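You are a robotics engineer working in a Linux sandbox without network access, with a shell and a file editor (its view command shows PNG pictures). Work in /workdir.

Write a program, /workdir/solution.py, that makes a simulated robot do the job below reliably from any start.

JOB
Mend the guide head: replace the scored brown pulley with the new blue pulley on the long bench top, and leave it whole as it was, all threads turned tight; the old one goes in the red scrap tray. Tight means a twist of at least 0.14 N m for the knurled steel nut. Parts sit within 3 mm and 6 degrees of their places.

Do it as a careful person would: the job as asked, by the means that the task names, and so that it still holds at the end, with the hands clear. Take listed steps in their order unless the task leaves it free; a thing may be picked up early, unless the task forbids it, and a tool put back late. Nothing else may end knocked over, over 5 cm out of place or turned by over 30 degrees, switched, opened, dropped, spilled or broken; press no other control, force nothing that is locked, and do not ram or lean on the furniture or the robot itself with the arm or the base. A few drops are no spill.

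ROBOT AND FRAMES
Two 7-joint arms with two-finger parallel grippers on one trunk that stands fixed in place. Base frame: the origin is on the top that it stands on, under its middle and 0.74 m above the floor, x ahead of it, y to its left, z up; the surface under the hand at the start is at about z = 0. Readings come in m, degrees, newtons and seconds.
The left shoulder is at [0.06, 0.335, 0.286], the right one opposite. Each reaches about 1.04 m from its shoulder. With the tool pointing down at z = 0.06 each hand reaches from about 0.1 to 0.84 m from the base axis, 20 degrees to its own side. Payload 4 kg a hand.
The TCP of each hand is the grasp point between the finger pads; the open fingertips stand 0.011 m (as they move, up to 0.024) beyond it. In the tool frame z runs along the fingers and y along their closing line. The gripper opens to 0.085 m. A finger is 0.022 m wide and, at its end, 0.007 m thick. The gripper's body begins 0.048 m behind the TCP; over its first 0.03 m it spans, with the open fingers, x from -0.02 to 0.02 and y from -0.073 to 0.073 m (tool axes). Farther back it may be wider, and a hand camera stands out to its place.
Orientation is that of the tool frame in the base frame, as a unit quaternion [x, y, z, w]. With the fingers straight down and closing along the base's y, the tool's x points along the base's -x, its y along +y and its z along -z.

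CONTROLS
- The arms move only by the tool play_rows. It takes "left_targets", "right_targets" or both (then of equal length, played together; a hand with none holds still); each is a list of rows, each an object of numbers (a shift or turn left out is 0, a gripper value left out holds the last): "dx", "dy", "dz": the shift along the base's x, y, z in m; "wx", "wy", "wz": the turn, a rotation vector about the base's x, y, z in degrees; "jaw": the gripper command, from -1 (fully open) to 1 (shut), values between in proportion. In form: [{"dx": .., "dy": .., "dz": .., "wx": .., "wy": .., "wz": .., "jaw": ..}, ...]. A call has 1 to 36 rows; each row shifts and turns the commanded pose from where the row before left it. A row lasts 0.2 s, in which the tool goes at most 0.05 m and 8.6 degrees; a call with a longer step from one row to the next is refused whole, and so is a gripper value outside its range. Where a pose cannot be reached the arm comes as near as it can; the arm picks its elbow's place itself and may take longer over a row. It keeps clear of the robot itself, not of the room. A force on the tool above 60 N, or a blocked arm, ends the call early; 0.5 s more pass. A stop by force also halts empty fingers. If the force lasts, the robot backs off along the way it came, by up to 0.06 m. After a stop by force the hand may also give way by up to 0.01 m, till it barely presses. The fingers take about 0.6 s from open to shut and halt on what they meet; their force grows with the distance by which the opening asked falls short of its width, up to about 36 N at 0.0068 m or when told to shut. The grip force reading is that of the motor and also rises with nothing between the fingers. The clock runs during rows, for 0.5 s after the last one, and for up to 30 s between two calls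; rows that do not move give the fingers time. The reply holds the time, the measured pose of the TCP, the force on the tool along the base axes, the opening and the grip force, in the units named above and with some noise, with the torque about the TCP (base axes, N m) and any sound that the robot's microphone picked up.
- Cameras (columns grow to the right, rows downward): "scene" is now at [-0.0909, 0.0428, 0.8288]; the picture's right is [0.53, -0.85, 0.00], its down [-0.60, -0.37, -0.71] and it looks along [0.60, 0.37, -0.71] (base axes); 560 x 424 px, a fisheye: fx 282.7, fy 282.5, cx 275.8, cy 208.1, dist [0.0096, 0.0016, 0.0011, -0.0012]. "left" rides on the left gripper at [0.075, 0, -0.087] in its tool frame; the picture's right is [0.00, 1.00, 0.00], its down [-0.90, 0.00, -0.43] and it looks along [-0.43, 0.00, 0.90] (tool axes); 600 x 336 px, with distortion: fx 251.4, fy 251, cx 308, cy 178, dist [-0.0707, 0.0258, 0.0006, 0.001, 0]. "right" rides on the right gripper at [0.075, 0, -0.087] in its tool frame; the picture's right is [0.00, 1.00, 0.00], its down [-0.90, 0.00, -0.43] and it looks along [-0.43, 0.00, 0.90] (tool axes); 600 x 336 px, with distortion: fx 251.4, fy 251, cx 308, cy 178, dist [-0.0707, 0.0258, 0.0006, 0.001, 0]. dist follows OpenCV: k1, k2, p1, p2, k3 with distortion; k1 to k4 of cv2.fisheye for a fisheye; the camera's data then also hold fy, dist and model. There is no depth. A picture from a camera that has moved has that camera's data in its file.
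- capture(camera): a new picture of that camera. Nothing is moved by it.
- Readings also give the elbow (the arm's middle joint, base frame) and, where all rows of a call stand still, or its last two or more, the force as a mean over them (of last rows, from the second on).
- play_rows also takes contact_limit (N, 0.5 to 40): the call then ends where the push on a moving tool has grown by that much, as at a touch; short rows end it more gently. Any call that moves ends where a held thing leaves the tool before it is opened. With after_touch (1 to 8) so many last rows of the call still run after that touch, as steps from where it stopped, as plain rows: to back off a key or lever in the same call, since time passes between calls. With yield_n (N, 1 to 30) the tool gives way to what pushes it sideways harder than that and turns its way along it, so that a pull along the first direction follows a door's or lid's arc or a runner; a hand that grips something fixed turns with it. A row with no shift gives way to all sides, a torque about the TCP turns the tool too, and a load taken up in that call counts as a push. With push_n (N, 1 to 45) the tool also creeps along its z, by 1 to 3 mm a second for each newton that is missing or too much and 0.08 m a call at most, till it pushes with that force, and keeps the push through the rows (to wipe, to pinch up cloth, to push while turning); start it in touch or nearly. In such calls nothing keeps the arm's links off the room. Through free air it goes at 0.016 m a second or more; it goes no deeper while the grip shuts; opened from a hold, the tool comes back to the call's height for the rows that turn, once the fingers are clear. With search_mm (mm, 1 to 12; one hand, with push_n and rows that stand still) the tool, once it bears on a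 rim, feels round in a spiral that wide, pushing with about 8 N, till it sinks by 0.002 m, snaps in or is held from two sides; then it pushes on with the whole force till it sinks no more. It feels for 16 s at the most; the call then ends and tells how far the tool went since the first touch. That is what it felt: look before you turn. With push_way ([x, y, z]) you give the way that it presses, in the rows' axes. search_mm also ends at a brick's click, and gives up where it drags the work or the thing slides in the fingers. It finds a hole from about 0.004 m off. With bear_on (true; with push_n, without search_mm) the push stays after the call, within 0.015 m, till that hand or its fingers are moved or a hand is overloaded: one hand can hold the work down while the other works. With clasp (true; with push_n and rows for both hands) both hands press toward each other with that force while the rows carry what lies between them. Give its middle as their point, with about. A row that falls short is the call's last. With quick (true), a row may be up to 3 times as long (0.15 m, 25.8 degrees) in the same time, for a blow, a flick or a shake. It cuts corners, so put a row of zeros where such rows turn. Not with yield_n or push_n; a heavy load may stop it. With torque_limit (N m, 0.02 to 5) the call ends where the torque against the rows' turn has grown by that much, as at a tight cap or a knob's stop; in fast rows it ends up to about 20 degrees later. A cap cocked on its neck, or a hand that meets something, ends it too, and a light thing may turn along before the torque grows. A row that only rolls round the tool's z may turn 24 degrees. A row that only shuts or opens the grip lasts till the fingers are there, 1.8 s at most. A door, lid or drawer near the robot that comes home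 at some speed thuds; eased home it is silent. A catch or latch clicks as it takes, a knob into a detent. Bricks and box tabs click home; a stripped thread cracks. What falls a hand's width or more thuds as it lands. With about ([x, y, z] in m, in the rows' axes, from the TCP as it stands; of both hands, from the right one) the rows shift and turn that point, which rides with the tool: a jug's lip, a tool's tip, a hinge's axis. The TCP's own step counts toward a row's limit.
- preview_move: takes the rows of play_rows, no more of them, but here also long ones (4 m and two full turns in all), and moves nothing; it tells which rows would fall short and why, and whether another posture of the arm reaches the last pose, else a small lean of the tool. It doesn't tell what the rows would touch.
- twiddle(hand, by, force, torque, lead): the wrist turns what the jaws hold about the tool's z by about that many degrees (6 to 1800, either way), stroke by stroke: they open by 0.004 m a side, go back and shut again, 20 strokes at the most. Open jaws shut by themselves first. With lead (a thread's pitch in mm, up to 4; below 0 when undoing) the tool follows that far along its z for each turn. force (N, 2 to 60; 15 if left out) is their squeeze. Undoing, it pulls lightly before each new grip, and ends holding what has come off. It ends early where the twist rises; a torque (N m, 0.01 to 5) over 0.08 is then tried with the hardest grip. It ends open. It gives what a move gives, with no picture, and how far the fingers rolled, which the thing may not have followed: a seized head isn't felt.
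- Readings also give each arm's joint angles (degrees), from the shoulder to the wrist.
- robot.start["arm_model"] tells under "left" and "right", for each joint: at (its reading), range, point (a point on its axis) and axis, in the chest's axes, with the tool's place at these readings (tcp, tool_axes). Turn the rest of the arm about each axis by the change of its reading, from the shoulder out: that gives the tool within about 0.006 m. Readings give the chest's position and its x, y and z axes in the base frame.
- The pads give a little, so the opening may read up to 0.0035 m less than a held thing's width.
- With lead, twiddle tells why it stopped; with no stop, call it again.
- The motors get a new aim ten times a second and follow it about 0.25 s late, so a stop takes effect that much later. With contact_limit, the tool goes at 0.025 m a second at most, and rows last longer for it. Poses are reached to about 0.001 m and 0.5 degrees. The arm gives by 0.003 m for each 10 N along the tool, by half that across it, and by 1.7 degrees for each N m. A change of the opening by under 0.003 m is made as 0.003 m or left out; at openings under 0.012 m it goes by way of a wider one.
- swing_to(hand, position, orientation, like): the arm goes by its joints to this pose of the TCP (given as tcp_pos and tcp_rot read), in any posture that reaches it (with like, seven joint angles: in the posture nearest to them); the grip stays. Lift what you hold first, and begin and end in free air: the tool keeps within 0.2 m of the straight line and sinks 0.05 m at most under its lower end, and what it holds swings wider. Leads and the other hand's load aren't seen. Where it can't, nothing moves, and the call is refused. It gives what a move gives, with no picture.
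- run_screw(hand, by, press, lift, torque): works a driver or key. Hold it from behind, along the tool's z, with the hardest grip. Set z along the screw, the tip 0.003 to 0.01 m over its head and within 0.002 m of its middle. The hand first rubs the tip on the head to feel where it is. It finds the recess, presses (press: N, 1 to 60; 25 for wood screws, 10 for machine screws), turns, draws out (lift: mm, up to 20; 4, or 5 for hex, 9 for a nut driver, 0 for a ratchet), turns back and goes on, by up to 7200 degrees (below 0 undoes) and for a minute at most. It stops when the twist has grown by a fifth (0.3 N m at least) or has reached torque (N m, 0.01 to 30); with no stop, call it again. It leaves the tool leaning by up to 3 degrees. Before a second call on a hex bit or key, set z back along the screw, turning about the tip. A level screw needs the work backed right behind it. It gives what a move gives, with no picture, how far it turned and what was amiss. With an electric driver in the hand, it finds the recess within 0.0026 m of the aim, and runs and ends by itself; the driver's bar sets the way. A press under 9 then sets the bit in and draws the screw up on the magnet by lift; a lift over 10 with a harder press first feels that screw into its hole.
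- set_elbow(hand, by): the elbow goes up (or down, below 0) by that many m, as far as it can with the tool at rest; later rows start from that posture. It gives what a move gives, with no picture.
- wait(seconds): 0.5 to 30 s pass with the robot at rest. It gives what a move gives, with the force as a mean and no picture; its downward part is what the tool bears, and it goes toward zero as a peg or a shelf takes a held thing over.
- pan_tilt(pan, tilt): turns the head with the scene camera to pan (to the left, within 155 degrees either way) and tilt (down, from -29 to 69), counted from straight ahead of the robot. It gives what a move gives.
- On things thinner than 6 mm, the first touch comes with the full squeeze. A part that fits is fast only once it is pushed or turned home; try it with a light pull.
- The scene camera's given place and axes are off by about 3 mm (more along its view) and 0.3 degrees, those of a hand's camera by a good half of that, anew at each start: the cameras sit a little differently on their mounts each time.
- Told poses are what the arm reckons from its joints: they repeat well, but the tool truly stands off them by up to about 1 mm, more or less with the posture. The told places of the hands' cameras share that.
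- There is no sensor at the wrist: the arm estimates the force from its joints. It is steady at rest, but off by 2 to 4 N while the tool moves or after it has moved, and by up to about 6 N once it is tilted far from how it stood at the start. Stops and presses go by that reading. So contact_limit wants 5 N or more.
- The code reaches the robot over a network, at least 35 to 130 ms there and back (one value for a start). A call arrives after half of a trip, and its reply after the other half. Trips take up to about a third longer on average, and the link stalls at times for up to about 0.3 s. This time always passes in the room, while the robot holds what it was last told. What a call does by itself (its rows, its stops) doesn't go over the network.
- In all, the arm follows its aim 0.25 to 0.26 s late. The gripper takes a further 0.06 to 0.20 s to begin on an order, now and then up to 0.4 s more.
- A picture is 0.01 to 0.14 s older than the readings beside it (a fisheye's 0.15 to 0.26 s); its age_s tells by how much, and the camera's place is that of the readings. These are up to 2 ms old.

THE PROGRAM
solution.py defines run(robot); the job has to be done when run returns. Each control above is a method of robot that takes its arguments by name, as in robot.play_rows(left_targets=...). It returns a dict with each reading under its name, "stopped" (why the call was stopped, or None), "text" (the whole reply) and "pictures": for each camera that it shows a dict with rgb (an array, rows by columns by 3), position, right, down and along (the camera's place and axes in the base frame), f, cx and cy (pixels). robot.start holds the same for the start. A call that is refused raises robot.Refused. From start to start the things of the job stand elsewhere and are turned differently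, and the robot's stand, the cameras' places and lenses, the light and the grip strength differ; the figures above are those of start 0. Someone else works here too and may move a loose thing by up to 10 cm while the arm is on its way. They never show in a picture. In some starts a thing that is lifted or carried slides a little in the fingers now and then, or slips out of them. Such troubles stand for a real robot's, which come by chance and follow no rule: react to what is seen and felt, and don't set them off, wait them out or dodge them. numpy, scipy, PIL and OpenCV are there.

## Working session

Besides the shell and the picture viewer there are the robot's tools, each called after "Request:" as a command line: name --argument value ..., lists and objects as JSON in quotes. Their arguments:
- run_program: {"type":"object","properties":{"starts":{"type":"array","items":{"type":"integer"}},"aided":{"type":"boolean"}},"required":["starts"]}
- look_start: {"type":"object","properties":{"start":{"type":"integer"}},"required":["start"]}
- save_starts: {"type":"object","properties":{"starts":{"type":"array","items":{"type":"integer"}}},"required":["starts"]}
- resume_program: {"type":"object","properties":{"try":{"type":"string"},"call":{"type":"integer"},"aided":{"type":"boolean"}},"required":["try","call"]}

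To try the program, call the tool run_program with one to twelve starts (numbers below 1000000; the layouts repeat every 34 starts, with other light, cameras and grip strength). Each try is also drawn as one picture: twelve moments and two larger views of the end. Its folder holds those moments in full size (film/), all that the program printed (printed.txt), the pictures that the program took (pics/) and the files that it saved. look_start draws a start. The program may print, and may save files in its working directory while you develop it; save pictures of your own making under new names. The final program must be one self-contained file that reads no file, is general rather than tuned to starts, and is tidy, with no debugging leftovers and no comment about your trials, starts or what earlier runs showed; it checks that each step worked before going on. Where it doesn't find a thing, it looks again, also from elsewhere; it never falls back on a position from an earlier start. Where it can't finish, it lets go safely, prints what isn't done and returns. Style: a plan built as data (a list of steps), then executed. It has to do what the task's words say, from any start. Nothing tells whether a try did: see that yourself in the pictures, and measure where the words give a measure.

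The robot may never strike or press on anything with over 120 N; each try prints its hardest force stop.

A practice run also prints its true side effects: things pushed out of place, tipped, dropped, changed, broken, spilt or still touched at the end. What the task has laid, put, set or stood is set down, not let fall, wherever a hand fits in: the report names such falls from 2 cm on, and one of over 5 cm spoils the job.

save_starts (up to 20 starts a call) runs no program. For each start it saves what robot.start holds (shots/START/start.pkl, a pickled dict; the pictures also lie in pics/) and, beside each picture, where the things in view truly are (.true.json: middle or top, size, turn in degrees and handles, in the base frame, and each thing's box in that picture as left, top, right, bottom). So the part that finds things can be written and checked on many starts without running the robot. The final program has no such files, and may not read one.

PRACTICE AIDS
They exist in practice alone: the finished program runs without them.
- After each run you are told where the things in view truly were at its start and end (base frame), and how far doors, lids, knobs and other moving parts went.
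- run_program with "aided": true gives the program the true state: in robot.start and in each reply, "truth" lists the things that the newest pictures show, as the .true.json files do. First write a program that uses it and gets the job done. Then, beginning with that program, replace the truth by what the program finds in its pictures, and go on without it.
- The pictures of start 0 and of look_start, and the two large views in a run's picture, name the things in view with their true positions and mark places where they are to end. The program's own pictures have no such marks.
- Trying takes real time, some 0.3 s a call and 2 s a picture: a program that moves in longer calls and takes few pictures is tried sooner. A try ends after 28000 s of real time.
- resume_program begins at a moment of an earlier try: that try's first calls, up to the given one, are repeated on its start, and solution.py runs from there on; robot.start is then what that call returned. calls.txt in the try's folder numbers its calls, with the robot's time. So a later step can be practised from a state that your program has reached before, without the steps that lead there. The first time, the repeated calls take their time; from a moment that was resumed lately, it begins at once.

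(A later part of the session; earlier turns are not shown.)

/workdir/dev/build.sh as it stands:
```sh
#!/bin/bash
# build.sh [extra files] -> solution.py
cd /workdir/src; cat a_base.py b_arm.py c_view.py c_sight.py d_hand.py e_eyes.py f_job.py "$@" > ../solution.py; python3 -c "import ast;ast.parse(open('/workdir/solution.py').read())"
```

```bash
cd /workdir; cat src/c_sight.py src/e_eyes.py
```

```text
# ------------------------------------------------------------------------- finding things

def ground_grid(middle, radius, step):
    span = np.arange(-radius, radius + step / 2, step)
    return level(middle) + np.dstack([*np.meshgrid(span, span), np.zeros((len(span),) * 2)])


def offsets(radius, step, heights=(0.0,)):
    span = np.arange(-radius, radius + step / 2, step)
    return np.array(list(product(span, span, heights)))


def candidates(views, kind, middle, radius, heights, solids=(), known=()):
    """Places where the views show a patch like this kind of part, the likeliest first."""
    grid, found = ground_grid(middle, radius + kind.width, 0.003), []
    maps = [view.likeness(kind.colour, known) for view in views]
    for z in heights:
        points, votes = grid + z * UP, np.zeros(grid.shape[:2], np.float32)
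        for view, likeness in zip(views, maps):
            vote = sample(likeness, view.pixels(points))
            some = vote > 0.05
            votes[some] += vote[some] * view.sees(points[some], solids) / len(views)
        votes = cv2.GaussianBlur(votes, (0, 0), kind.width / 0.009, borderType=cv2.BORDER_CONSTANT)
        room = distances(solids, points)
        borne = (room > 0.004) & ((room < kind.height + 0.002) | (z == heights[0]))
        peaks = (votes == cv2.dilate(votes, np.ones((5, 5)))) & (votes > 0.06) & borne
        found += zip(votes[peaks], points[peaks])
    places = []
    for _, point in sorted(found, key=lambda item: -item[0]):
        if apart(point, middle) < radius and all(apart(point, other) > 0.018 for other in places):
            places.append(point)
    return places


def head_drawing():
    model = Bench()
    model.put_head(np.zeros(3), 0.0)
    return Drawing([(replace(part.kind, upper=(), lower=()), part.centre)
                    for part in model.those('fitted') if part.kind is not SPACER], True)


def find_head(views, middle):
    """The centre and yaw of the head, known by its cap and what lies round that; or None."""
    drawing, tries = head_drawing(), []
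    for cap in candidates(views, CAP, middle, 0.4, [CAP.seat + CAP.height])[:12]:
        centres = level(cap) + offsets(0.006, 0.002)
        for yaw in range(0, 180, 3):
            evidence = drawing.match(views, centres, about_z(yaw))
            tries.append((evidence.max(), [*centres[evidence.argmax(), :2], yaw]))
    if not tries:
        return None
    best, share = fit(drawing, views, lambda n: (level(n), about_z(n[2])),
                      max(tries, key=lambda item: item[0])[1], np.array([0.01, 0.01, 5]))
    outward = bearing(level(best) - SHOULDER)
    return (level(best), outward + wrap(best[2] - outward, 180)) if share > 0.5 else None


def measure_head(views, centre, yaw, mount):
    """Fit the head's place and the camera's mount together; the mount is changed in place."""
    def place(numbers):
        mount[:] = numbers[3:]
        return level(numbers), about_z(numbers[2])

    drawing, slides, shifts = head_drawing(), [], offsets(14, 1)[:, None, :2]
    for view in views:
        points, normals = drawing.lines(view, centre, about_z(yaw), [])
        strength = view.edge_strength(view.pixels(centre + points @ about_z(yaw).T) + shifts, normals)
        slides.append(shifts[(strength / (strength + 0.04)).sum(axis=1).argmax()])
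    spread = np.array([0.01, 0.01, 2, 0.002, 0.002, 0.003, 0.2, 0.2, 0.2])
    numbers, share = fit(drawing, views, place, [*centre[:2], yaw, 0, 0, 0, 0, 0, 0], spread,
                         reaches=(5, 3, 2, 2), slides=slides)
    return (place(numbers)[0], numbers[2]) if share > 0.5 else None


def stereo_points(first, second):
    """Points in space from corners that are followed between two views."""
    a, b = (view.colour.mean(axis=2).astype(np.uint8) for view in (first, second))
    corners = cv2.goodFeaturesToTrack(a, 900, 0.01, 4, mask=first.free.astype(np.uint8))
    ray = first.rays(corners)
    guess = second.pixels(first.camera[0] + ray * (0.1 - first.camera[0][2]) / ray[:, 2:])
    moved = cv2.calcOpticalFlowPyrLK(
        a, b, corners, np.ascontiguousarray(guess[:, None], np.float32),
        winSize=(13, 13), maxLevel=2, flags=cv2.OPTFLOW_USE_INITIAL_FLOW)[0]
    other, base = second.rays(moved), second.camera[0] - first.camera[0]
    normal = np.cross(ray, other)
    depth = (np.cross(base, other) * normal).sum(axis=1) / ((normal * normal).sum(axis=1) + 1e-12)
    points = first.camera[0] + ray * depth[:, None]
    miss = np.linalg.norm(second.pixels(points) - moved[:, 0], axis=1)
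    return points[(miss < 0.8) & (sample(second.free, moved[:, 0]) > 0.9)]


def find_leaflet(pairs, centre):
    """A wedge that surely holds the leaflet, from the print on its leaning face; or None."""
    points = np.vstack([stereo_points(*pair) for pair in pairs]) - centre
    points = points[(points[:, 2] > 0.02) & (points[:, 2] < LEAFLET_SIZE[2])
                    & (np.hypot(points[:, 0], points[:, 1]) < 0.6)]
    inside = np.zeros(len(points), bool)
    for yaw in range(0, 360, 2):
        foot = points @ about_z(yaw)[:, 1] - LEAFLET_SLOPE * points[:, 2]
        near = (np.abs(foot[:, None] - foot) < 0.004) & (foot[:, None] > 0)
        if near.any() and near.sum(axis=1).max() > inside.sum():
            inside, best = near[near.sum(axis=1).argmax()], yaw
    if inside.sum() < 25:
        return None
    face = points[inside]
    best, foot = least_squares(
        lambda n: face @ about_z(n[0])[:, 1] - LEAFLET_SLOPE * face[:, 2] - n[1],
        [best, 0.1], loss='soft_l1', f_scale=0.002).x
    along = np.sort(face @ about_z(best)[:, 0])
    along = max(np.split(along, np.flatnonzero(np.diff(along) > 0.1) + 1), key=len)
    length, depth, height = LEAFLET_SIZE
    middle = centre + about_z(best) @ [(along[1] + along[-2]) / 2, foot + depth / 2, 0]
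    length = max(2 * length - (along[-2] - along[1]), length + 0.04)
    return Solid(middle, length, depth, height, about_z(best), slope=LEAFLET_SLOPE)


def find_tray(views, middle):
    """The red tray, or None."""
    grid, (length, width, height) = ground_grid(middle, 0.45, 0.003), TRAY_SIZE
    votes = np.zeros(grid.shape[:2], np.float32)
    for view in views:
        red, ends = view.likeness('red'), [view.pixels(grid + z * UP) for z in (0.005, height)]
        shown = np.minimum(*(sample(view.free, end) for end in ends))
        votes += shown * (2 * np.minimum(*(sample(red, end) for end in ends)) - 1)
    best = (0.25, None)
    for yaw in range(0, 180, 3):
        shape = Solid(np.zeros(3), length, width, 1.0, about_z(yaw), 0.01)
        inside = shape.distance(ground_grid(np.zeros(3), 0.09, 0.003) + UP / 2) < 0
        fullness = cv2.filter2D(np.clip(votes, -1, 1), -1, inside / np.float32(inside.sum()))
        if fullness.max() > best[0]:
            foot = grid[fullness > fullness.max() - 0.01].mean(axis=0)
            best = (fullness.max(), Solid(foot, length, width, height, about_z(yaw)))
    return best[1]


def attitudes(kind, anyhow):
    """Ways a part may lie: as it rests on a flat top, or tilted anyhow."""
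    if kind.oblong:
        tilts, rolls = ((0, 12, -12, 24, -24), (0, 30, -30, 60, -60, 90)) if anyhow else ((0,), (0, 90))
        return [Rotation.from_euler('ZYX', angles, degrees=True).as_matrix()
                for angles in product(range(0, 180, 6 if anyhow else 3), tilts, rolls)]
    tilts = range(0, 181, 18) if anyhow else (0, 90, 180) + ((49,) if kind.collar else ())
    return [about_z(yaw) @ about_y(tilt) for tilt in tilts if tilt <= 90 or not kind.reversible
            for yaw in np.linspace(0, 360, int(20 * np.sin(np.radians(tilt))) + 1, endpoint=False)]


@dataclass(frozen=True, eq=False)
class Reading:
    """One way to read some views as a part."""
    centre: np.ndarray
    axes: np.ndarray
    share: float            # of its lines that lie on edges
    evidence: float


def slide_to_fit(kind, centre, axes, views, solids, radius, tops_only):
    """Read the views as a part that is near this centre and is only shifted and turned."""
    drawing, centres = drawing_of(kind, tops_only), centre + offsets(radius, 0.0007)
    turns = kind.oblong or abs(axes[2, 2]) < 0.999
    tries = [(drawing.match(views, centres, about_z(turn) @ axes, solids), turn)
             for turn in ((-4, -2, 0, 2, 4) if turns else (0,))]
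    evidence, turn = max(tries, key=lambda item: item[0].max())

    def place(numbers):
        return level(numbers, centre[2]), about_z(numbers[2] * turns) @ axes

    numbers, share = fit(drawing, views, place, [*centres[evidence.argmax(), :2], turn],
                         np.array([0.005, 0.005, 5]), solids)
    found, axes = place(numbers)
    return Reading(found, axes, share, drawing.match(views, found[None], axes, solids)[0])


def tilt_to_fit(kind, centre, axes, views, solids):
    """Read the views as a part that lies about like this, but is free to move every way."""
    def place(numbers):
        return numbers[:3], Rotation.from_rotvec(numbers[3:], degrees=True).as_matrix() @ axes

    drawing = drawing_of(kind)
    numbers, share = fit(drawing, views, place, [*centre, 0, 0, 0],
                         np.array([0.003, 0.003, 0.002, 5, 5, 5]), solids, (3, 2))
    centre, axes = place(numbers)
    return Reading(centre, axes, share, drawing.match(views, centre[None], axes, solids)[0])


def rough_readings(kind, views, near, solids, anyhow):
    """The evidence, centre and axes of the best place for each attitude, the best first."""
    drawing, tries = drawing_of(kind), []
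    reach, step = (0.045, 0.003) if kind.oblong else (0.25 * kind.width + 0.006, 0.002)
    for axes in attitudes(kind, anyhow):
        if anyhow:
            centres = near + offsets(reach, step, np.arange(-0.012, 0.007, 0.003))
        else:
            centres = level(near, kind.extent(axes, -UP)) + offsets(reach, step)
        evidence = drawing.match(views, centres, axes, solids)
        tries.append((evidence.max(), centres[evidence.argmax()], axes))
    return sorted(tries, key=lambda item: -item[0])


def has_room(kind, reading, solids):
    core = kind.skin * [1 - 0.4 * kind.width / kind.length, 0.6, 0.3]
    points = reading.centre + np.vstack([kind.skin, core]) @ reading.axes.T
    return distances(solids, points).min() > -0.0045


def identify(part, views, near, bench):
    """The best reading of the views as this part near that place, or None."""
    kind, solids = part.kind, bench.everything()
    resting = [slide_to_fit(kind, centre, axes, views, solids, 0.0015, False)
               for _, centre, axes in rough_readings(kind, views, near, solids, False)[:6]]
    if apart(near, bench.centre) < 0.1:
        resting.append(slide_to_fit(kind, bench.rest_of(part), bench.axes, views, solids, 0.0015, False))
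    propped = [tilt_to_fit(kind, centre, axes, views, solids)
               for _, centre, axes in rough_readings(kind, views, near, solids, True)[:8]]
    rated = [(reading.evidence * weight, reading) for weight, readings in ((1.0, resting), (0.8, propped))
             for reading in readings if has_room(kind, reading, solids)]
    return max(rated, key=lambda item: item[0], default=(0, None))[1]


# -------------------------------------------------------------------------------- looking

SEARCH_SPOTS = ((0.36, 0.38), (0.28, 0.22), (0.3, 0.56), (0.5, 0.5))
ROUND_THE_HEAD = ((0, 0), (-0.22, -0.08), (0.22, 0), (0, 0.16), (-0.25, 0.15))


def camera_over(spot, height, yaw, lean):
    pose = Pose(level(spot, height), yaw, lean)
    return pose.shifted(-pose.axes @ LENS)


class Eyes:
    """Takes the hand camera where it is needed and keeps the bench's record true."""

    def __init__(self, robot, hand):
        self.robot, self.hand, self.bench = robot, hand, hand.bench
        self.mount = np.zeros(6)    # how the camera sits off its told place and axes

    def look(self):
        picture = self.robot.capture(camera='left')['pictures']['left']
        view = View(picture, round(self.hand.arm.opening, 3), self.mount)
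        if self.hand.part:
            blank(view.free, view.pixels(self.hand.load_points(self.hand.arm.pose)), 6)
        return view

    def look_from(self, poses):
        return [self.look() for pose in poses if self.hand.go(pose, FULL_OPENING)]

    def look_round(self, target, distance, count):
        """Views of a place from several sides."""
        solids, views, taken = self.bench.everything(), [], []
        poses = []
        for yaw, lean in product(YAWS[::2], (15, 0, 30, -15, -30, -40)):
            axes = Pose(target, yaw, lean).axes
            pose = Pose(target - axes @ (LENS + distance * GAZE), yaw, lean)
            sight = target + np.linspace(0.025, distance, 12)[:, None] * -(axes @ GAZE)
            if pose.in_reach() and self.hand.room([pose], FULL_OPENING, solids) > 0.01:
                poses.append((abs(lean - 5) / 30 + 2 * (distances(solids, sight).min() < 0.002), pose))
        for _ in range(min(len(poses), count + 5)):
            if len(views) == count:
                break

            def cost(option):
                pose = option[1]
                alike = max(((pose.axes @ GAZE) @ gaze for gaze in taken), default=0.0)
                return option[0] + 12 * max(alike - 0.8, 0) + abs(pose.yaw - self.hand.arm.pose.yaw) / 500

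            best = min(poses, key=cost)
            poses.remove(best)
            if self.hand.go(best[1], FULL_OPENING):
                views.append(self.look())
                taken.append(best[1].axes @ GAZE)
        return views

    # -- the things that stand on the bench

    def survey_head(self):
        """Find the head from high above; returns the views that showed it."""
        for spot, turn in product(SEARCH_SPOTS, (-70, -160)):
            yaw = bearing(level(spot) - SHOULDER) + turn
            back = 0.06 * about_z(yaw + 105)[:, 0]
            views = self.look_from([camera_over(level(spot) - shift, 0.5, yaw, 15) for shift in (0, back)])
            found = find_head(views, level(spot)) if views else None
            if found:
                self.bench.put_head(*found)
                return views
        raise Trouble('the guide head is not to be seen')

    def survey_leaflet(self):
        """Look to both sides of the head for the leaflet; returns the pairs of views."""
        bench, pairs = self.bench, []
        for lean, turn in product((-15, 0), (-90, -270)):
            views = self.look_from([camera_over(bench.on_head(along), 0.48, bench.yaw + turn, lean)
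                                    for along in (-0.03, 0.03)])
            pairs += [views] if len(views) == 2 else []
            bench.leaflet = find_leaflet(pairs, bench.centre) if pairs else None
            if bench.leaflet:
                break
        return pairs

    def calibrate(self):
        """Measure the head and the camera's mount from close by."""
        bench, views = self.bench, []
        for along, height, turn, lean in ((0.01, 0.15, -90, 0), (0.01, 0.15, -135, 15),
                                          (AXLE_GAP, 0.148, -180, 0), (0.01, 0.17, -245, 0),
                                          (0.01, 0.17, -180, 0), (-AXLE_GAP, 0.148, -180, 0)):
            views += self.look_from([Pose(bench.on_head(along, 0, height), bench.yaw + turn, lean)])
        found = measure_head(views, bench.centre, bench.yaw, self.mount) if len(views) > 3 else None
        if not found:
            self.mount[:] = 0
            raise Trouble('the guide head could not be measured')
        bench.put_head(*found)

    def search_tray(self, views):
        bench = self.bench
        for along, across in ROUND_THE_HEAD:
            bench.tray = find_tray(views, bench.centre)
            if bench.tray:
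                return
            views = self.look_round(bench.on_head(1.5 * along, across), 0.45, 2)
        raise Trouble('the scrap tray is not to be seen')

    # -- the parts

    def check(self, part, radius=0.006):
        """Measure a part from where the hand is; tells whether it is about where it was."""
        reading = slide_to_fit(part.kind, part.centre, part.axes, [self.look()],
                               self.bench.everything(part), radius, part.tilt < 1)
        if reading.share > 0.55:
            part.centre, part.axes = reading.centre, reading.axes
        return reading.share > 0.55

    def likely_places(self, kind, views, middle, radius):
        """Where a lost part may be: first on the open bench, then among the other things."""
        bench = self.bench
        solids, parts = bench.everything(), bench.those('fitted', 'loose', 'scrapped')
        heights = kind.height * 0.8 + np.arange(0, 0.09, 0.012)
        alike = bench.solids_of(part for part in parts if part.kind.colour == kind.colour)
        return (candidates(views, kind, middle, radius, heights[:1], solids,
                           bench.frame() + bench.solids_of(parts)),
                candidates(views, kind, middle, radius, heights, solids, alike))

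    def search(self, part, views=None):
        """Find a lost part, and how it lies."""
        bench, kind, seen = self.bench, part.kind, []
        spots = [bench.on_head(*spot) for spot in ROUND_THE_HEAD]
        for spot in spots if part.centre is None else [level(part.centre)] + spots:
            views = views or self.look_round(spot, 0.38, 3)
            in_the_open, anywhere = self.likely_places(kind, views, bench.centre, 0.5)
            for place in in_the_open[:1] + anywhere[:2] + in_the_open[1:3]:
                if any(apart(place, old) < 0.015 for old in seen):
                    continue
                seen.append(place)
                close = self.look_round(place, 0.22 if kind.oblong else 0.18, 3)
                near = self.likely_places(kind, close, place, 0.03)[1]
                reading = identify(part, close, near[0], bench) if near else None
                if reading and reading.share > 0.6:
                    part.state, part.centre, part.axes = 'loose', reading.centre, reading.axes
                    if kind.reversible and part.tilt > 90:
                        part.axes = part.axes * [1, -1, -1]
                    return
            views = None
        raise Trouble(f'the {part.name} is not to be seen')
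```

```bash
cd /workdir; cat src/d_hand.py
```

```text
# ------------------------------------------------------------------- moving and handling

HOVER = 0.07            # how far above a grip the hand waits and looks
PLAY = 0.014            # how much wider than a part the fingers open
YAWS = np.arange(-345.0, 30.0, 15.0)
LEANS = range(-45, 61, 5)
NUDGES = np.array([reach * about_z(angle)[:, 0]
                   for reach in (0.003, 0.006, 0.011) for angle in range(0, 360, 45)])


@dataclass(frozen=True, eq=False)
class Grip:
    pose: Pose
    width: float            # of the part between the fingers
    rest: float             # the lean at which to set the part down again
    tilt: float             # how far from upright it will then be
    plain: bool = True      # whether it holds an upright part squarely by its middle


def grip_on(part, yaw, lean):
    """The grip that closes on a part's middle, with the fingertips just off its support."""
    kind, closing = part.kind, about_z(yaw)[:, 1]
    width = kind.extent(part.axes, closing) + kind.extent(part.axes, -closing)
    toe = kind.toe if part.tilt < 1 else 0.002
    depth = min(kind.extent(part.axes, -UP) - toe, 0.012)
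    tip, slant = fingertip(width), np.radians(lean)
    height = tip * np.cos(slant) + 0.011 * abs(np.sin(slant)) - depth
    pose = Pose(part.centre + about_z(yaw) @ [(tip - 0.007) * np.sin(slant), 0, height], yaw, lean)
    ahead, aside, up = part.axes[:, 2] @ about_z(yaw)
    upright = lean - np.degrees(np.arctan2(ahead, up))
    rests = [(abs(wrap(turn, 180 if kind.reversible else 360)), abs(upright + turn), upright + turn)
             for turn in range(-180, 181, 180 if kind.oblong else 90)
             if LEANS[0] <= upright + turn <= LEANS[-1] and abs(aside) < (0.7 if kind.oblong else 0.1)]
    tilt, _, rest = min(rests, default=(200, 0, lean))
    return Grip(pose, width, rest, tilt, part.tilt < 1)


class Hand:
    """The left hand with what it holds: plans its way among the known things."""

    def __init__(self, arm, bench):
        self.arm, self.bench = arm, bench
        self.part, self.grip = None, None
        self.hold = None        # the held part's centre and axes in the tool frame
        self.mishaps = []       # poses that did not work out

    def load_at(self, pose):
        """Centre and axes of the held part in this pose of the tool."""
        return pose.at + pose.axes @ self.hold[0], pose.axes @ self.hold[1]

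    def pose_for(self, centre, yaw):
        """The pose that brings the held part to `centre`, the right way up."""
        pose = Pose(centre, yaw, self.grip.rest)
        return pose.shifted(-pose.axes @ self.hold[0])

    def load_points(self, pose):
        centre, axes = self.load_at(pose)
        return centre + self.part.kind.skin @ axes.T

    # -- room and routes

    def room(self, poses, opening, solids):
        """The least clearance of the hand and its load in these poses."""
        skin = hand_points(round(opening, 3))
        points = [pose.at + skin @ pose.axes.T for pose in poses]
        points += [self.load_points(pose) for pose in poses if self.part]
        return distances(solids, np.vstack(points), 0.02).min()

    def hazard(self, pose, opening, solids):
        """What the tightness of going down into this pose costs; None if it cannot be done."""
        way = [pose.raised(up) for up in (0, 0.02, 0.045, HOVER)]
        if not (way[0].in_reach() and way[-1].in_reach()):
            return None
        skin = hand_points(round(opening, 3))
        points = np.vstack([step.at + skin @ step.axes.T for step in way])
        margins = np.tile(np.where(skin[:, 2] > -0.02, 0.0005, 0.003), len(way))
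        gaps = distances(solids, points, 0.02) - margins
        if gaps.min() < 0:
            return None
        cost = sum(6.0 for other in self.mishaps if np.linalg.norm(other.at - pose.at) < 0.02
                   and abs(other.yaw - pose.yaw) < 25 and abs(other.lean - pose.lean) < 12)
        near = gaps < 0.011
        if near.any():
            nudged = distances(solids, points[near] + NUDGES[:, None], 0.02)
            cost += 12 * (nudged < margins[near]).any(axis=1).mean()
        return cost

    def route(self, goal, opening):
        """A low, clear way to the goal, or None."""
        start, solids = self.arm.pose, self.bench.everything()
        least = min(0.005, self.room([start], opening, solids), self.room([goal], opening, solids))
        if not goal.in_reach(170):
            return None

        @lru_cache(maxsize=None)
        def legs(lift, bulge, hang):
            height = max(start.at[2], goal.at[2], min(start.at[2], goal.at[2]) + lift)
            a, b = (replace(pose, at=level(pose.at, height)) for pose in (start, goal))
            across = (between(a, a.hanging) + between(a.hanging, b.hanging, bulge)
                      + between(b.hanging, b)) if hang else between(a, b, bulge)
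            return line(start, a, 0.03), across, line(b, goal, 0.03)

        def tightness(detour):
            up, across, down = legs(*detour)
            if not all(pose.in_reach(170) for pose in across[2:-1]):
                return None
            room = self.room(up + down, opening, solids)
            if room > least - 0.001:
                fine = [step for pair in zip(up[-1:] + across, across) for step in line(*pair, 0.016)]
                room = self.room(fine, opening, solids)
            return 30 * max(0.011 - room, 0) if room > least - 0.001 else None

        leaning = max(abs(start.lean), abs(goal.lean)) > 3
        detours = product((0, 0.03, 0.06, 0.1, 0.16, 0.23, 0.3), (0, 0.04, -0.04, 0.09),
                          (False, True) if leaning else (False,))
        options = [(d[0] + abs(d[1]) / 2 + 0.04 * d[2], d) for d in detours]
        ways = (sum(legs(*detour), []) for detour in best_first(options, tightness))
        return next(filter(self.arm.can_follow, islice(ways, 6)), None)

    def go(self, goal, opening=None):
        """Go to the goal if there is a way to it, and tell whether there was."""
        way = self.route(goal, self.arm.opening if opening is None else opening)
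        if way is None:
            return False
        stopped = self.arm.play(way, opening)
        self.check_hold()
        if stopped or np.linalg.norm(self.arm.at - goal.at) > 0.005:
            self.mishaps.append(goal.raised(-HOVER))
            self.arm.resume()
            raise Trouble(f'the arm did not get through ({stopped})')
        self.arm.settle()
        return True

    def approach(self, poses, above):
        """Go above the first of the poses that there is a way to, and return that pose."""
        for pose in islice(poses, 8):
            if self.go(pose.raised(above)):
                return pose
        raise Trouble('there is no clear way for the arm')

    def reach_for(self, part, grips):
        """Hover, with the fingers open, over the first of the grips that there is a way to."""
        for grip in islice(grips, 8):
            if self.go(grip.pose.raised(HOVER), grip.width + PLAY):
                return grip
        raise Trouble(f'there is no room to take the {part.name}')

    # -- taking hold

    def grips(self, part, leans=LEANS, ceiling=np.inf):
        """The ways to take a part that there is room for, the best first.

        Grips that hold it upright at one of the given leans are preferred.
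        """
        kind, liked = part.kind, self.bench.yaw - 180
        square = bearing(part.axes[:, 0 if kind.oblong else 2]) + np.arange(-540, 181, 90)
        yaws = YAWS if part.tilt < 1 or part.tilt > 179 else np.r_[square, YAWS[::2]]
        shifts = [(0, 0)] + [(ahead, up) for ahead in (0, 1, -1) for up in (0, 0.003, 0.006)
                             if (ahead or up) and up < kind.extent(part.axes, -UP) - 0.002]
        options = []
        for yaw, slant in product(square[::2] if kind.oblong else yaws, LEANS):
            if not Pose(part.centre, yaw, slant).in_reach(160):
                continue
            grip = grip_on(part, yaw, slant)
            cost = ((abs(slant) + abs(grip.rest)) / 10 + grip.tilt / 6 + abs(yaw - liked) / 200
                    + 8 * (grip.plain and slant not in leans))
            options += [(cost + (10 + 3 * abs(ahead) + 800 * up if ahead or up else 0), (grip, ahead, up))
                        for ahead, up in shifts]

        def shifted(grip, ahead, up):
            shift = about_z(grip.pose.yaw) @ [ahead * (0.03 if kind.oblong else 0.006), 0, up]
            return replace(grip, pose=grip.pose.shifted(shift), plain=grip.plain and not shift.any())

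        solids = self.bench.everything(part)
        ranked = best_first([option for option in options if option[0] < ceiling],
                            lambda way: self.hazard(shifted(*way).pose, way[0].width + PLAY, solids))
        return (shifted(*way) for way in ranked)

    def close_on(self, part, grip):
        """Go down on a part and shut the fingers on it."""
        self.arm.move(grip.pose.raised(0.04))
        touched = self.arm.move(grip.pose, 0.005, contact_limit=8)
        if touched and self.arm.at[2] > grip.pose.at[2] + 0.003:
            failure = 'met something above'
        elif self.arm.set_jaws(0.0) < 0.005:
            failure = 'did not find'
        elif grip.plain and abs(self.arm.opening - grip.width + 0.0005) > 0.003:
            failure = 'did not close squarely on'
        else:
            return
        self.mishaps.append(grip.pose)
        part.state = 'lost' if part.state == 'loose' else part.state
        raise Trouble(f'the fingers {failure} the {part.name}')

    def take_up(self, part, grip):
        """Count the part as held in this grip, and lift it straight up till it is clear."""
        pose, righted = self.arm.pose, Pose(np.zeros(3), 0.0, grip.rest).axes.T
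        self.part, self.grip, part.state = part, grip, 'held'
        self.hold = ((part.centre - pose.at) @ pose.axes * [1, 0, 1],
                     righted if grip.tilt == 0 else pose.axes.T @ part.axes)
        self.lift_clear()

    def lift_clear(self):
        points, solids = self.load_points(self.arm.pose), self.bench.everything()
        rises = max(0.04 - points[:, 2].min(), 0.0) + np.arange(0, 0.1, 0.005)
        rise = next((up for up in rises if distances(solids, points + up * UP).min() > 0.011), rises[-1])
        stopped = self.arm.move(self.arm.pose.raised(rise), 0.008)
        self.check_hold()
        if stopped:
            part = self.part
            self.let_go('lost')
            raise Trouble(f'the {part.name} is stuck')

    def check_hold(self):
        """Notice a part that has left the fingers."""
        if self.part and (self.arm.opening < 0.005 or 'left the tool' in (self.arm.reply['stopped'] or '')):
            part, self.part = self.part, None
            part.state, part.centre = 'lost', self.load_at(self.arm.pose)[0]
            raise Trouble(f'the {part.name} slipped out of the fingers')

    # -- setting down

    def lower_to(self, pose, limit):
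        """Lower the held part till it bears; returns how far above the pose that was, or None."""
        touched = self.arm.move(pose.raised(-0.006), 0.003, contact_limit=limit)
        self.check_hold()
        return self.arm.at[2] - pose.at[2] if touched else None

    def let_go(self, state):
        """Open the fingers and rise off the part."""
        self.part.centre, self.part.axes = self.load_at(self.arm.pose)
        self.part.state, self.part = state, None
        self.withdraw()

    def withdraw(self):
        pose = self.arm.pose
        opening = self.arm.opening + PLAY * (self.arm.read('gripper_force') > 10)
        self.arm.play(line(pose, pose.raised(HOVER), 0.015), opening)
        self.arm.settle()

    def parking_poses(self):
        """Poses that stand the held part on free bench, where it can be taken up again."""
        bench, part, grip = self.bench, self.part, self.grip
        solids = bench.everything()
        around = [solid for solid in solids if solid is not BENCH_TOP]
        others = bench.solids_of(bench.those('loose'))
        options = []
        for yaw in bench.yaw - 180 + np.array([0, 45, -45, 90, -90, 135, -135, -180]):
            pose = self.pose_for(np.zeros(3), yaw)
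            tips = pose.at + hand_points(round(grip.width + PLAY, 3)) @ pose.axes.T
            pose = pose.raised(-min(self.load_points(pose)[:, 2].min(), tips[:, 2].min()))
            for along, across in product(np.arange(-0.3, 0.31, 0.02), np.arange(-0.16, 0.17, 0.02)):
                spot = bench.on_head(along, across)
                cost = 10 * apart(spot, bench.centre) + 5 * apart(spot, self.arm.at)
                options.append((cost + abs(yaw - bench.yaw + 180) / 400, pose.shifted(spot)))

        def crowding(pose):
            if not pose.in_reach(135, 0.01) or any(apart(pose.at, bad.at) < 0.04 for bad in self.mishaps):
                return None
            points = self.load_points(pose)
            if distances(around, points).min() < 0.03 or distances(others, points).min() < 0.045:
                return None
            cost = self.hazard(pose.raised(0.003), grip.width + PLAY, solids)
            if cost is None or grip.tilt == 0:
                upright = replace(pose.raised(0.003), lean=0.0)
                again = self.hazard(upright, grip.width + PLAY, solids)
                return cost + again if None not in (cost, again) and upright.in_reach(135, 0.01) else None
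            centre, axes = self.load_at(pose)
            parked = replace(part, centre=level(centre, part.kind.extent(axes, -UP)), axes=axes)
            return cost if next(self.grips(parked, ceiling=12 + 15 * (parked.tilt > 135)), None) else None

        return best_first(options, crowding)

    def park(self):
        """Set the held part down on the bench."""
        part, grip = self.part, self.grip
        pose = self.approach(self.parking_poses(), 0.04)
        self.arm.move(pose.raised(0.015), 0.01, contact_limit=8)
        self.check_hold()
        above = self.lower_to(pose, 5)
        if above is None or above > 0.008:
            self.mishaps.append(pose)
            raise Trouble(f'the {part.name} found no bare bench to stand on')
        self.let_go('loose')
        if grip.tilt == 0:
            part.axes = about_z(bearing(part.axes[:, 0]))
        part.centre = level(part.centre, part.kind.extent(part.axes, -UP))
```

```bash
cd /workdir; cat src/f_job.py src/y_drop.py src/z_debug.py; cat dev/env.py
```

```text
# -------------------------------------------------------------------------------- the job

ABOVE_AXLES = 0.096     # height of a part's underside when it is brought over its axle
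TIGHT = 0.3             # N m, twice what is asked
ATTEMPTS = 6


def turning(start, by, axis, lead):
    """Poses that turn the tool about a thread's axis and follow its lead."""
    count = int(np.ceil(abs(by) / (8 if abs(start.lean) > 1 else 23)))
    return [start.turned(angle, axis).raised(lead * angle / 360)
            for angle in np.linspace(0, by, count + 1)]


class Job:
    """The steps of the plan. Each checks its result and may be begun anew after a Trouble."""

    def __init__(self, robot):
        self.robot = robot
        self.arm, self.bench = Arm(robot, 'left'), Bench()
        self.hand = Hand(self.arm, self.bench)
        self.eyes = Eyes(robot, self.hand)

    # -- what the steps share

    def fetch(self, part, leans=LEANS):
        """Pick a part up from wherever it is."""
        if part.state == 'lost':
            self.eyes.search(part)
        for _ in range(3):
            grip = self.hand.reach_for(part, self.hand.grips(part, leans))
            centre, axes = part.centre, part.axes
            if part.state == 'loose' and not self.eyes.check(part):
                part.state = 'lost'
                raise Trouble(f'the {part.name} is not where it was')
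            if apart(centre, part.centre) < 0.003:
                break
        turn = bearing((part.axes @ axes.T)[:, 0])
        grip = replace(grip, pose=grip.pose.turned(turn, centre).shifted(part.centre - centre))
        self.hand.close_on(part, grip)
        self.hand.take_up(part, grip)

    def pick_up(self, part, leans):
        """Grip a part squarely at one of these leans, if need be by way of a better place."""
        for _ in range(5):
            self.fetch(part, leans)
            if self.hand.grip.plain and self.hand.grip.pose.lean in leans:
                return
            self.hand.park()
        raise Trouble(f'the {part.name} cannot be gripped squarely')

    def fitting_leans(self, part):
        """The slight leans at which there is room to put a part on its axle."""
        grips = self.hand.grips(self.bench.seated(part), ceiling=3.5)
        return {grip.pose.lean for grip in grips if abs(grip.pose.lean) <= 10}

    def best_poses(self, centre, yaws):
        """The poses that bring the held part to this place, those with the most room first."""
        solids, opening = self.bench.everything(), self.hand.grip.width + PLAY
        options = [(abs(yaw - self.bench.yaw + 180) / 100, self.hand.pose_for(centre, yaw)) for yaw in yaws]
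        return best_first(options, lambda pose: self.hand.hazard(pose, opening, solids))

    def put_on(self, part, poses):
        """Bring the held part over its axle and lower it till it rests."""
        pose = self.hand.approach(poses, ABOVE_AXLES - part.kind.seat - part.kind.proud)
        above = self.hand.lower_to(pose, 8)
        if above is not None and above > 0.004:
            self.arm.play([self.arm.pose] * 3, push_n=10, search_mm=5)
            self.hand.check_hold()
            above = self.hand.lower_to(replace(self.arm.pose, at=level(self.arm.pose.at, pose.at[2])), 8)
        if above is not None and above > 0.004:
            raise Trouble(f'the {part.name} did not go on')

    def leave_fitted(self, part):
        """Let go of a part on its axle, and see that it is there."""
        self.hand.part = None
        self.hand.withdraw()
        seat = self.bench.seat_of(part)
        part.state, part.centre, part.axes = 'fitted', seat, self.bench.axes
        if not self.eyes.check(part, 0.003) or apart(part.centre, seat) > 0.003:
            part.state = 'lost'
            raise Trouble(f'the {part.name} is not on its axle')
        part.centre, part.axes = seat, self.bench.axes

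    def stroke_for(self, nut):
        """The grip at the low end of the widest stroke that there is room for, and its sweep."""
        seated = self.bench.seated(nut)
        solids, yaws, strokes = self.bench.surroundings(nut), np.arange(-330.0, 0.0, 10.0), []
        for lean in (0, 5, -5, 10, -10):
            grips = [grip_on(seated, yaw, lean) for yaw in yaws]
            rooms = [self.hand.room([grip.pose], grip.width + PLAY, solids)
                     if grip.pose.in_reach(140) else 0.0 for grip in grips]
            for count in (14, 12, 10, 8, 6):
                for first in range(len(yaws) - count):
                    room, middle = min(rooms[first:first + count + 1]), yaws[first] + 5 * count
                    worth = count + 300 * room - abs(lean) / 2 - abs(middle - self.bench.yaw + 180) / 50
                    strokes += [(worth, grips[first], 10.0 * count)] if room > 0.002 else []
        if not strokes:
            raise Trouble(f'there is no room to turn the {nut.name}')
        return max(strokes, key=lambda stroke: stroke[0])[1:]

    def recover(self):
        """After a Trouble: set down what is held, or else draw the hand back."""
        for _ in range(3):
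            try:
                if self.hand.part:
                    self.hand.lift_clear()
                    self.hand.park()
                elif self.arm.at[2] < 0.15:
                    self.hand.withdraw()
                return
            except Trouble as trouble:
                print(trouble)
        if self.hand.part:
            self.hand.lower_to(replace(self.arm.pose, at=level(self.arm.at)), 6)
        if self.hand.part:
            self.hand.let_go('lost')

    # -- the steps

    def clear_right_arm(self, _):
        right = Arm(self.robot, 'right')
        right.move(replace(right.pose, at=np.array([0.25, -0.15, 0.42])))

    def survey(self, part):
        views = self.eyes.survey_head()
        pairs = self.eyes.survey_leaflet()
        self.eyes.calibrate()
        if self.bench.leaflet:
            self.bench.leaflet = find_leaflet(pairs, self.bench.centre) or self.bench.leaflet
        self.eyes.search_tray(views)
        self.eyes.search(part, views)

    def take_off(self, part):
        self.fetch(part)
        self.hand.park()

    def unscrew(self, nut):
        if nut.state != 'fitted':
            return self.take_off(nut)
        arm, axis = self.arm, self.bench.seat_of(nut)
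        grip, sweep = self.stroke_for(nut)
        self.hand.close_on(nut, self.hand.reach_for(nut, [grip]))
        for turns in np.arange(0, THREAD_TURNS + 3, sweep / 360):
            held = grip.pose.raised(PITCH * min(turns, THREAD_TURNS))
            if turns:
                arm.play(turning(held.turned(sweep, axis), -sweep, axis, 0), NUT.width + 0.011)
            way = turning(held.raised(0.003), sweep, axis, PITCH)
            if arm.play(way + way[-1:] * 2, 0.0):
                raise Trouble(f'the hand was stopped while it turned the {nut.name}')
            slack = arm.read('force')[2] > -6 and arm.at[2] > way[-1].at[2] - 0.0015
            if slack and not arm.move(way[-1].raised(0.008), 0.002, contact_limit=10):
                nut.centre = axis + (arm.pose.at[2] - grip.pose.at[2]) * UP
                self.hand.take_up(nut, grip)
                return self.hand.park()
        raise Trouble(f'the {nut.name} does not come off')

    def scrap(self, part):
        bench = self.bench
        self.pick_up(part, LEANS)
        for _ in range(3):
            tray = bench.tray
            centre = tray.foot + (TRAY_FLOOR + part.kind.height / 2) * UP
            pose = self.hand.approach(self.best_poses(centre, YAWS), 0.11)
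            bench.tray = find_tray([self.eyes.look()], centre) or tray
            if apart(bench.tray.foot, centre) < 0.01:
                break
        self.arm.move(pose.raised(0.045))
        above = self.hand.lower_to(pose, 5)
        if above is None or above > 0.008:
            raise Trouble(f'the {part.name} did not reach the bottom of the tray')
        self.hand.let_go('scrapped')

    def fit(self, part):
        self.pick_up(part, self.fitting_leans(part))
        yaws = self.bench.yaw - np.array([0, 180, 360]) if part.kind.oblong else YAWS
        self.put_on(part, self.best_poses(self.bench.rest_of(part), yaws))
        self.leave_fitted(part)

    def screw_on(self, nut):
        if nut.state == 'fitted':
            self.unscrew(nut)
        arm, axis = self.arm, self.bench.seat_of(nut)
        grip, sweep = self.stroke_for(nut)
        top = grip.pose.turned(sweep, axis)
        self.pick_up(nut, [top.lean])
        self.put_on(nut, [self.hand.pose_for(self.bench.rest_of(nut), top.yaw)])
        self.hand.part, nut.state, nut.centre = None, 'fitted', axis
        turns, stops = 0.0, 0
        while stops < 2 and turns < THREAD_TURNS + 3:
            held = top.raised(PITCH * max(THREAD_TURNS - turns, 0))
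            if turns:
                back = top.yaw - arm.pose.yaw
                arm.play(turning(held.turned(-back, axis), back, axis, 0), NUT.width + 0.011)
                if arm.set_jaws(0.0) < 0.005:
                    break
            way = turning(held.raised(-0.001), -sweep, axis, PITCH)
            stopped = arm.play(line(way[0], way[0].turned(-30, axis), 1) if stops else way,
                               torque_limit=TIGHT)
            turns += max(top.yaw - arm.pose.yaw, 1) / 360
            stops = stops + 1 if stopped else 0
        if stops < 2:
            nut.state = 'lost'
            raise Trouble(f'the {nut.name} did not catch its thread')
        if turns < THREAD_TURNS - 1:
            raise Trouble(f'the {nut.name} jammed before it was down')
        self.leave_fitted(nut)

    def press_on(self, cap):
        arm = self.arm
        self.pick_up(cap, [min(self.fitting_leans(cap), key=abs, default=0)])
        snaps = arm.snaps
        self.put_on(cap, self.best_poses(self.bench.rest_of(cap), YAWS))
        arm.play([arm.pose] * 10, push_n=25)
        self.leave_fitted(cap)
        top = Pose(self.bench.on_head(0, 0, CAP.seat + CAP.height + fingertip(0)), arm.pose.yaw)
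        arm.play(line(arm.pose, top.raised(0.015), 0.03), 0.0)
        arm.move(top.raised(-0.004), 0.002, contact_limit=6)
        arm.play([arm.pose] * 10, push_n=45)
        above = arm.at[2] - top.at[2]
        arm.move(top.raised(HOVER))
        if above > 0.003 or arm.snaps == snaps:
            raise Trouble('the cap did not snap home')

    def stand_clear(self, _):
        self.hand.go(self.arm.pose.raised(max(0.3 - self.arm.at[2], 0.0)), FULL_OPENING)


PLAN = [
    (Job.clear_right_arm, None, 'draw the right arm back'),
    (Job.survey, 'new pulley', 'find the head, the tray and the new pulley'),
    (Job.take_off, 'cap', 'pull the cap off'),
    (Job.unscrew, 'far nut', 'undo the far nut'),
    (Job.unscrew, 'near nut', 'undo the near nut'),
    (Job.take_off, 'bridge', 'lift the bridge off'),
    (Job.take_off, 'spacer', 'take the spacer off'),
    (Job.scrap, 'old pulley', 'put the scored pulley into the scrap tray'),
    (Job.fit, 'new pulley', 'fit the new pulley'),
    (Job.fit, 'spacer', 'fit the spacer'),
    (Job.fit, 'bridge', 'fit the bridge'),
    (Job.screw_on, 'near nut', 'tighten the near nut'),
    (Job.screw_on, 'far nut', 'tighten the far nut'),
    (Job.press_on, 'cap', 'press the cap home'),
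]


def carry_out(job, action, name):
    """Do one step, anew after each Trouble; tells whether it got done."""
    for _ in range(ATTEMPTS):
        try:
            action(job, job.bench.parts.get(name))
            return True
        except (Trouble, job.robot.Refused) as trouble:
            print(trouble)
            job.recover()
    return False


def run(robot):
    job, left = Job(robot), list(PLAN)
    while left and carry_out(job, *left[0][:2]):
        left.pop(0)
    carry_out(job, Job.stand_clear, None)
    print('Not done: ' + '; '.join(step[2] for step in left) if left else 'The guide head is mended.')


# practice only: let parts fall, to gather views and to try the recovery
ROUND_THE_HEAD = ROUND_THE_HEAD[:1]
_rng = np.random.default_rng(0)


def _true(job, part, since):
    word = {'old pulley': 'brown', 'new pulley': 'blue'}.get(part.name, part.name.split()[-1])
    others = [p.centre for p in job.bench.parts.values() if p is not part and p.centre is not None and p.kind is part.kind]
    for _, _, rep, _ in DEBUG.pics[since:][::-1]:
        T = rep['truth']
        for t in T['things'] if isinstance(T, dict) else T:
            if word in t['name'] and 'centre' in t and all(np.linalg.norm(o - t['centre']) > 0.008 for o in others):
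                return t


def _drop(job, part):
    hand, arm, bench = job.hand, job.arm, job.bench
    way = about_z(_rng.uniform(0, 360))[:, 0]
    start = level(bench.seat_of(part) + way * _rng.uniform(-0.03, 0.04), 0.1 + part.kind.height / 2)
    hand.approach((hand.pose_for(start, yaw) for yaw in ([-135., -315.] if part.kind.oblong else [-135., -90., -180., -45., -225.])), 0.0)
    speed = _rng.choice([0.0, 0.01, 0.02])
    rows = [dict(dx=float(way[0] * speed), dy=float(way[1] * speed), jaw=1 - 2 * (part.kind.width + 0.012) / 0.085)] * 3
    if not arm.pose.shifted(3 * speed * way).in_reach():
        rows = [dict(jaw=rows[0]['jaw'])]
    arm.reply = job.robot.play_rows(left_targets=rows)
    arm.resume()
    part.state, part.centre, hand.part = 'lost', hand.load_at(arm.pose)[0], None
    since = len(DEBUG.pics)
    DEBUG.note('DROP', part, since)
    hand.withdraw()
    try:
        job.eyes.search(part)
    except Trouble:
        pass
    t = _true(job, part, since)
    tilt = t and (min(t['tilt'], 180 - t['tilt']) if part.kind.reversible else t['tilt'])
    good = t is not None and part.state == 'loose' and np.linalg.norm(part.centre - t['centre']) < 0.006 and abs(part.tilt - tilt) < 20
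    DEBUG.note('RESULT', part, 'good' if good else 'BAD', str(t and (t['centre'], t['tilt'])), str(t and ((t['centre'] - bench.centre) @ bench.axes).round(3).tolist()))
    if not good:
        if t is None or t['centre'][2] < -0.05:
            part.state, part.centre = 'scrapped', np.array([5., 5., 0.])
            return False
        job.eyes.look_round(np.array(t['centre']), 0.22 if part.kind.oblong else 0.18, 3)
        part.state, part.centre, part.axes = 'loose', np.array(t['centre']), about_z(t['yaw'])
        return tilt < 3
    return True


def _exercise(count):
    def step(job, part):
        for _ in range(count + 1):
            for attempt in range(3):
                try:
                    job.pick_up(part, (0, 5, -5, 10, -10))
                    DEBUG.note('HELD', part)
                    break
                except Trouble as e:
                    DEBUG.note('PRINT', e)
                    job.recover()
            else:
                DEBUG.note('GAVEUP', part)
                if part.state == 'lost':
                    part.state = 'loose'
                return
            if _ == count:
                return job.hand.park()
            if not _drop(job, part):
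                return
    return step


PLAN = PLAN[:2] + [(_exercise(2), 'cap', ''), PLAN[3], (_exercise(3), 'far nut', ''), PLAN[4], (_exercise(2), 'near nut', ''),
                   (_exercise(2), 'bridge', ''), (_exercise(2), 'spacer', ''), (_exercise(2), 'old pulley', '')]
_plain_run = run


def run(robot):
    global _rng
    _rng = np.random.default_rng(int(robot.start['pictures']['scene']['rgb'].sum()))
    _plain_run(robot)


# ---------------------------------------------------------------------------- development log
import pickle as _pickle, sys as _sys, time as _time


def _fmt(w):
    if isinstance(w, Part):
        return f'<{w.name} {w.state} {_fmt(w.centre)} t{w.tilt:.0f}>'
    if isinstance(w, Pose):
        return f'({_fmt(w.at)} y{w.yaw:.0f} l{w.lean:.0f})'
    if isinstance(w, Grip):
        return f'G{_fmt(w.pose)} w{w.width:.3f} rest{w.rest:.0f} tilt{w.tilt} {w.plain}'
    if isinstance(w, Reading):
        return f'R{_fmt(w.centre)} axis{_fmt(w.axes[:, 2].round(2))} share{w.share:.2f} ev{w.evidence:.1f}'
    if isinstance(w, Solid):
        return f'S{_fmt(w.foot)} L{w.length:.3f} yaw{bearing(w.axes[:, 0]):.1f}'
    if isinstance(w, (np.ndarray, float)):
        return str(np.round(w, 4).tolist())
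    if isinstance(w, tuple):
        return ' '.join(_fmt(x) for x in w)
    if isinstance(w, (str, int, bool, np.bool_, Exception)) or w is None:
        return str(w)
    return '.'


class _Debug:
    def __init__(self):
        self.lines, self.pics, self.calls, self.job, self.truth = [], [], 0, None, None

    def note(self, *words):
        self.lines.append(' '.join(_fmt(w) for w in words))

    def picture(self, reply):
        f, names = _sys._getframe(2), []
        while f:
            if f.f_code.co_name not in ('traced', 'look', '<listcomp>', 'run', 'carry_out', 'call'):
                names.append(f.f_code.co_name)
            f = f.f_back
        tag = '/'.join(names[:3][::-1])
        bench = self.job.bench
        state = {p.name: (p.state, None if p.centre is None else p.centre.copy(), p.axes.copy()) for p in bench.parts.values()}
        state['_'] = dict(centre=bench.centre, axes=bench.axes, tray=bench.tray and vars(bench.tray), leaflet=bench.leaflet and vars(bench.leaflet),
                          mount=self.job.eyes.mount.copy(), opening=self.job.arm.opening)
        self.pics.append((self.calls, tag, {k: v for k, v in reply.items() if k not in ('pictures', 'arm_model', 'text')}, state))
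        T = reply.get('truth')
        self.truth = T['things'] if isinstance(T, dict) else T
        self.note('   PIC', self.calls, tag)

    def compare(self, part):
        word = {'old pulley': 'brown', 'new pulley': 'blue'}.get(part.name, part.name.split()[-1])
        T = [t for t in self.truth or [] if word in t['name'] and 'centre' in t]
        if T and part.centre is not None:
            t = min(T, key=lambda t: np.linalg.norm(t['centre'] - part.centre))
            self.note('  TRUE', part.name, 'err mm', ((part.centre - t['centre']) * 1e3).round(1), 'tilt', t['tilt'], 'est', round(part.tilt))

    def save(self):
        open('log.txt', 'w').write('\n'.join(self.lines) + '\n')
        _pickle.dump(self.pics, open('pics.pkl', 'wb'))


DEBUG = _Debug()
QUIET = "_drop" in globals()


class _Spy:
    def __init__(self, robot):
        self._robot, self.start, self.Refused = robot, robot.start, robot.Refused

    def __getattr__(self, name):
        def call(**k):
            DEBUG.calls += 1
            r = getattr(self._robot, name)(**k)
            if name == 'preview_move':
                if 'short' in r['text']:
                    DEBUG.note('  ', DEBUG.calls, 'preview', r['text'][:200])
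            elif name == 'capture':
                DEBUG.picture(r)
            else:
                known = ('t:', 'left_', 'right_', 'chest', 'head pan', 'right joints', 'left joints', 'truth')
                extra = [l[:130] for l in r['text'].split('\n') if not l.startswith(known)]
                a = Rotation.from_quat(r['left_tcp_rot']).as_matrix()
                opts = {x: y for x, y in k.items() if 'targets' not in x}
                n = len(k.get('left_targets', []))
                DEBUG.note('  ', DEBUG.calls, f"t{r['t']} n{n}", str(r['left_tcp_pos']), f"y{bearing(a[:, 1]) - 90:.1f} l{np.degrees(np.arcsin(a[2, 0])):.1f}",
                           'F', str(r['left_force']), 'Tz', r['left_torque'][2], 'w', r['left_width'], r['left_gripper_force'],
                           'j7', r['left_joint angles'][6], 'el', r['left_elbow'][2], str(opts or ''), str(extra or ''))
            return r
        return call


def _trace(owner, name, label):
    inner = owner[name] if isinstance(owner, dict) else getattr(owner, name)

    def traced(*a, **k):
        t = _time.process_time()
        shown = tuple(x for x in a if isinstance(x, (Part, Pose, Grip, str)))
        if label == 'STEP':
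            DEBUG.note('STEP', a[1].__name__, a[2])
            return inner(*a, **k)
        try:
            r = inner(*a, **k)
        except Trouble as e:
            if not getattr(e, 'noted', False):
                e.noted = True
                DEBUG.note('TROUBLE', name, e)
            raise
        DEBUG.note(' ' + label, name, _fmt(tuple(x for x in a if isinstance(x, (Part, Pose, Grip, str)))), '->', r, f'cpu{_time.process_time() - t:.1f}')
        if name in ('search', 'check'):
            DEBUG.compare(a[1])
        return r
    if isinstance(owner, dict):
        owner[name] = traced
    else:
        setattr(owner, name, traced)


for _n in ('find_head', 'measure_head', 'find_leaflet', 'find_tray', 'identify'):
    _trace(globals(), _n, 'V')
_trace(globals(), 'carry_out', 'STEP')
for _n in ('search', 'check'):
    _trace(Eyes, _n, 'E')
for _n in ('reach_for', 'approach', 'lower_to', 'close_on', 'check_hold'):
    if _n != 'check_hold':
        _trace(Hand, _n, 'H')
_trace(Job, 'stroke_for', 'J')
_init, _run, _print = Job.__init__, run, print


def print(*a):
    DEBUG.note('PRINT', *[str(x) for x in a])
    if not QUIET:
        _print(*a)


def _new_init(self, robot):
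    _init(self, robot)
    DEBUG.job = self


Job.__init__ = _new_init


def run(robot):
    try:
        _run(_Spy(robot))
    except BaseException:
        import traceback
        DEBUG.note(traceback.format_exc())
        _print(traceback.format_exc()[-700:])
    finally:
        DEBUG.save()
import sys,time; sys.path.insert(0,'/workdir/dev')
from runlib import *
from runlib import load as loadpic
import os
for _f in ['a_base','b_arm','c_view','c_sight','d_hand','e_eyes','f_job']:
    if os.path.exists(f'/workdir/src/{_f}.py') and not (_f in os.environ.get('SKIP','')):
        exec(compile(open(f'/workdir/src/{_f}.py').read(),f'/workdir/src/{_f}.py','exec'))
np.set_printoptions(suppress=True,linewidth=170,precision=4)
RUNS=['014_start0']+sorted(x.split('/')[-1] for x in glob.glob('/workdir/runs/015_*'))
def things(P,word):
    return [t for p in P for t in p['truth'] if word in t['name'] and 'centre' in t]
def true_head(P):
    c=about_z(-45)@things(P[:3],'bridge')[0]['centre']; return level(about_z(45)@np.round(c,2))
def overlay(view,px,sc=2,col=(0,0,255),im=None):
    if im is None:
        im=view.picture['rgb'][...,::-1].copy(); im[view.free<.5]//=2; im[view.free<.5,1]+=30
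        im=cv2.resize(im,None,fx=sc,fy=sc,interpolation=cv2.INTER_CUBIC)
    for u,v in px:
        if abs(u)<2000 and abs(v)<2000: cv2.circle(im,(int(round((u+.5)*sc-.5)),int(round((v+.5)*sc-.5))),1,col,-1)
    return im
def bench_of(p):
    S=p['state']; b=Bench(); b.centre,b.axes=S['_']['centre'],S['_']['axes']
    b.tray=S['_']['tray'] and Solid(**S['_']['tray']); b.leaflet=S['_']['leaflet'] and Solid(**S['_']['leaflet'])
    for k,q in b.parts.items(): q.state,q.centre,q.axes=S[k]
    return b
def view_of(p,mount=None):
    return View(loadpic(p['file']),round(p['state']['_']['opening'],3),p['state']['_']['mount'] if mount is None else mount)
```

```bash
cd /workdir; dev/build.sh z_debug.py; wc -l solution.py; cat dev/runlib.py
```

```text
1757 solution.py
import pickle,json,numpy as np,cv2,glob,sys
sys.path.insert(0,'/workdir/dev')
from cam import load,proj
def pics(run):
    L=pickle.load(open(f'/workdir/runs/{run}/pics.pkl','rb')); out=[]
    F=sorted([f for f in glob.glob(f'/workdir/runs/{run}/pics/*.png') if not f.split('/')[-1].startswith('000')],key=lambda f:int(f.split('/')[-1].split('_')[0]))
    assert len(F)==len(L),(len(F),len(L))
    for (n,tag,rep,state),f in zip(L,F):
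        f=[f]
        T=rep.get('truth'); T=T['things'] if isinstance(T,dict) else T
        out.append(dict(n=n,tag=tag,rep=rep,state=state,truth=T,file=f[0][:-4] if f else None))
    return out
def crop(p,P,half=40,sc=4):
    c=load(p['file']); u,v=proj(c,np.array(P)); 
    im=cv2.getRectSubPix(c['rgb'][...,::-1].copy(),(2*half,2*half),(float(u),float(v)))
    im=cv2.resize(im,None,fx=sc,fy=sc,interpolation=cv2.INTER_CUBIC); cv2.putText(im,f"{p['n']} {p['tag']}",(3,14),0,0.45,(0,255,255),1); return im
def sheet(ims,cols,out='/workdir/dev/g.png'):
    ims=list(ims)
    while len(ims)%cols: ims.append(ims[0]*0)
    cv2.imwrite(out,np.vstack([np.hstack(ims[i:i+cols]) for i in range(0,len(ims),cols)]))
def tool_of(c):
    y=c['right']; x=-0.903*c['down']-0.430*c['along']; x/=np.linalg.norm(x); z=np.cross(x,y); A=np.array([x,y,z]).T
    return c['position']-A@[0.075,0,-0.087],A
N={'cap':'cap','near nut':'nut','far nut':'nut','bridge':'bridge','spacer':'spacer','old pulley':'brown','new pulley':'blue'}
```

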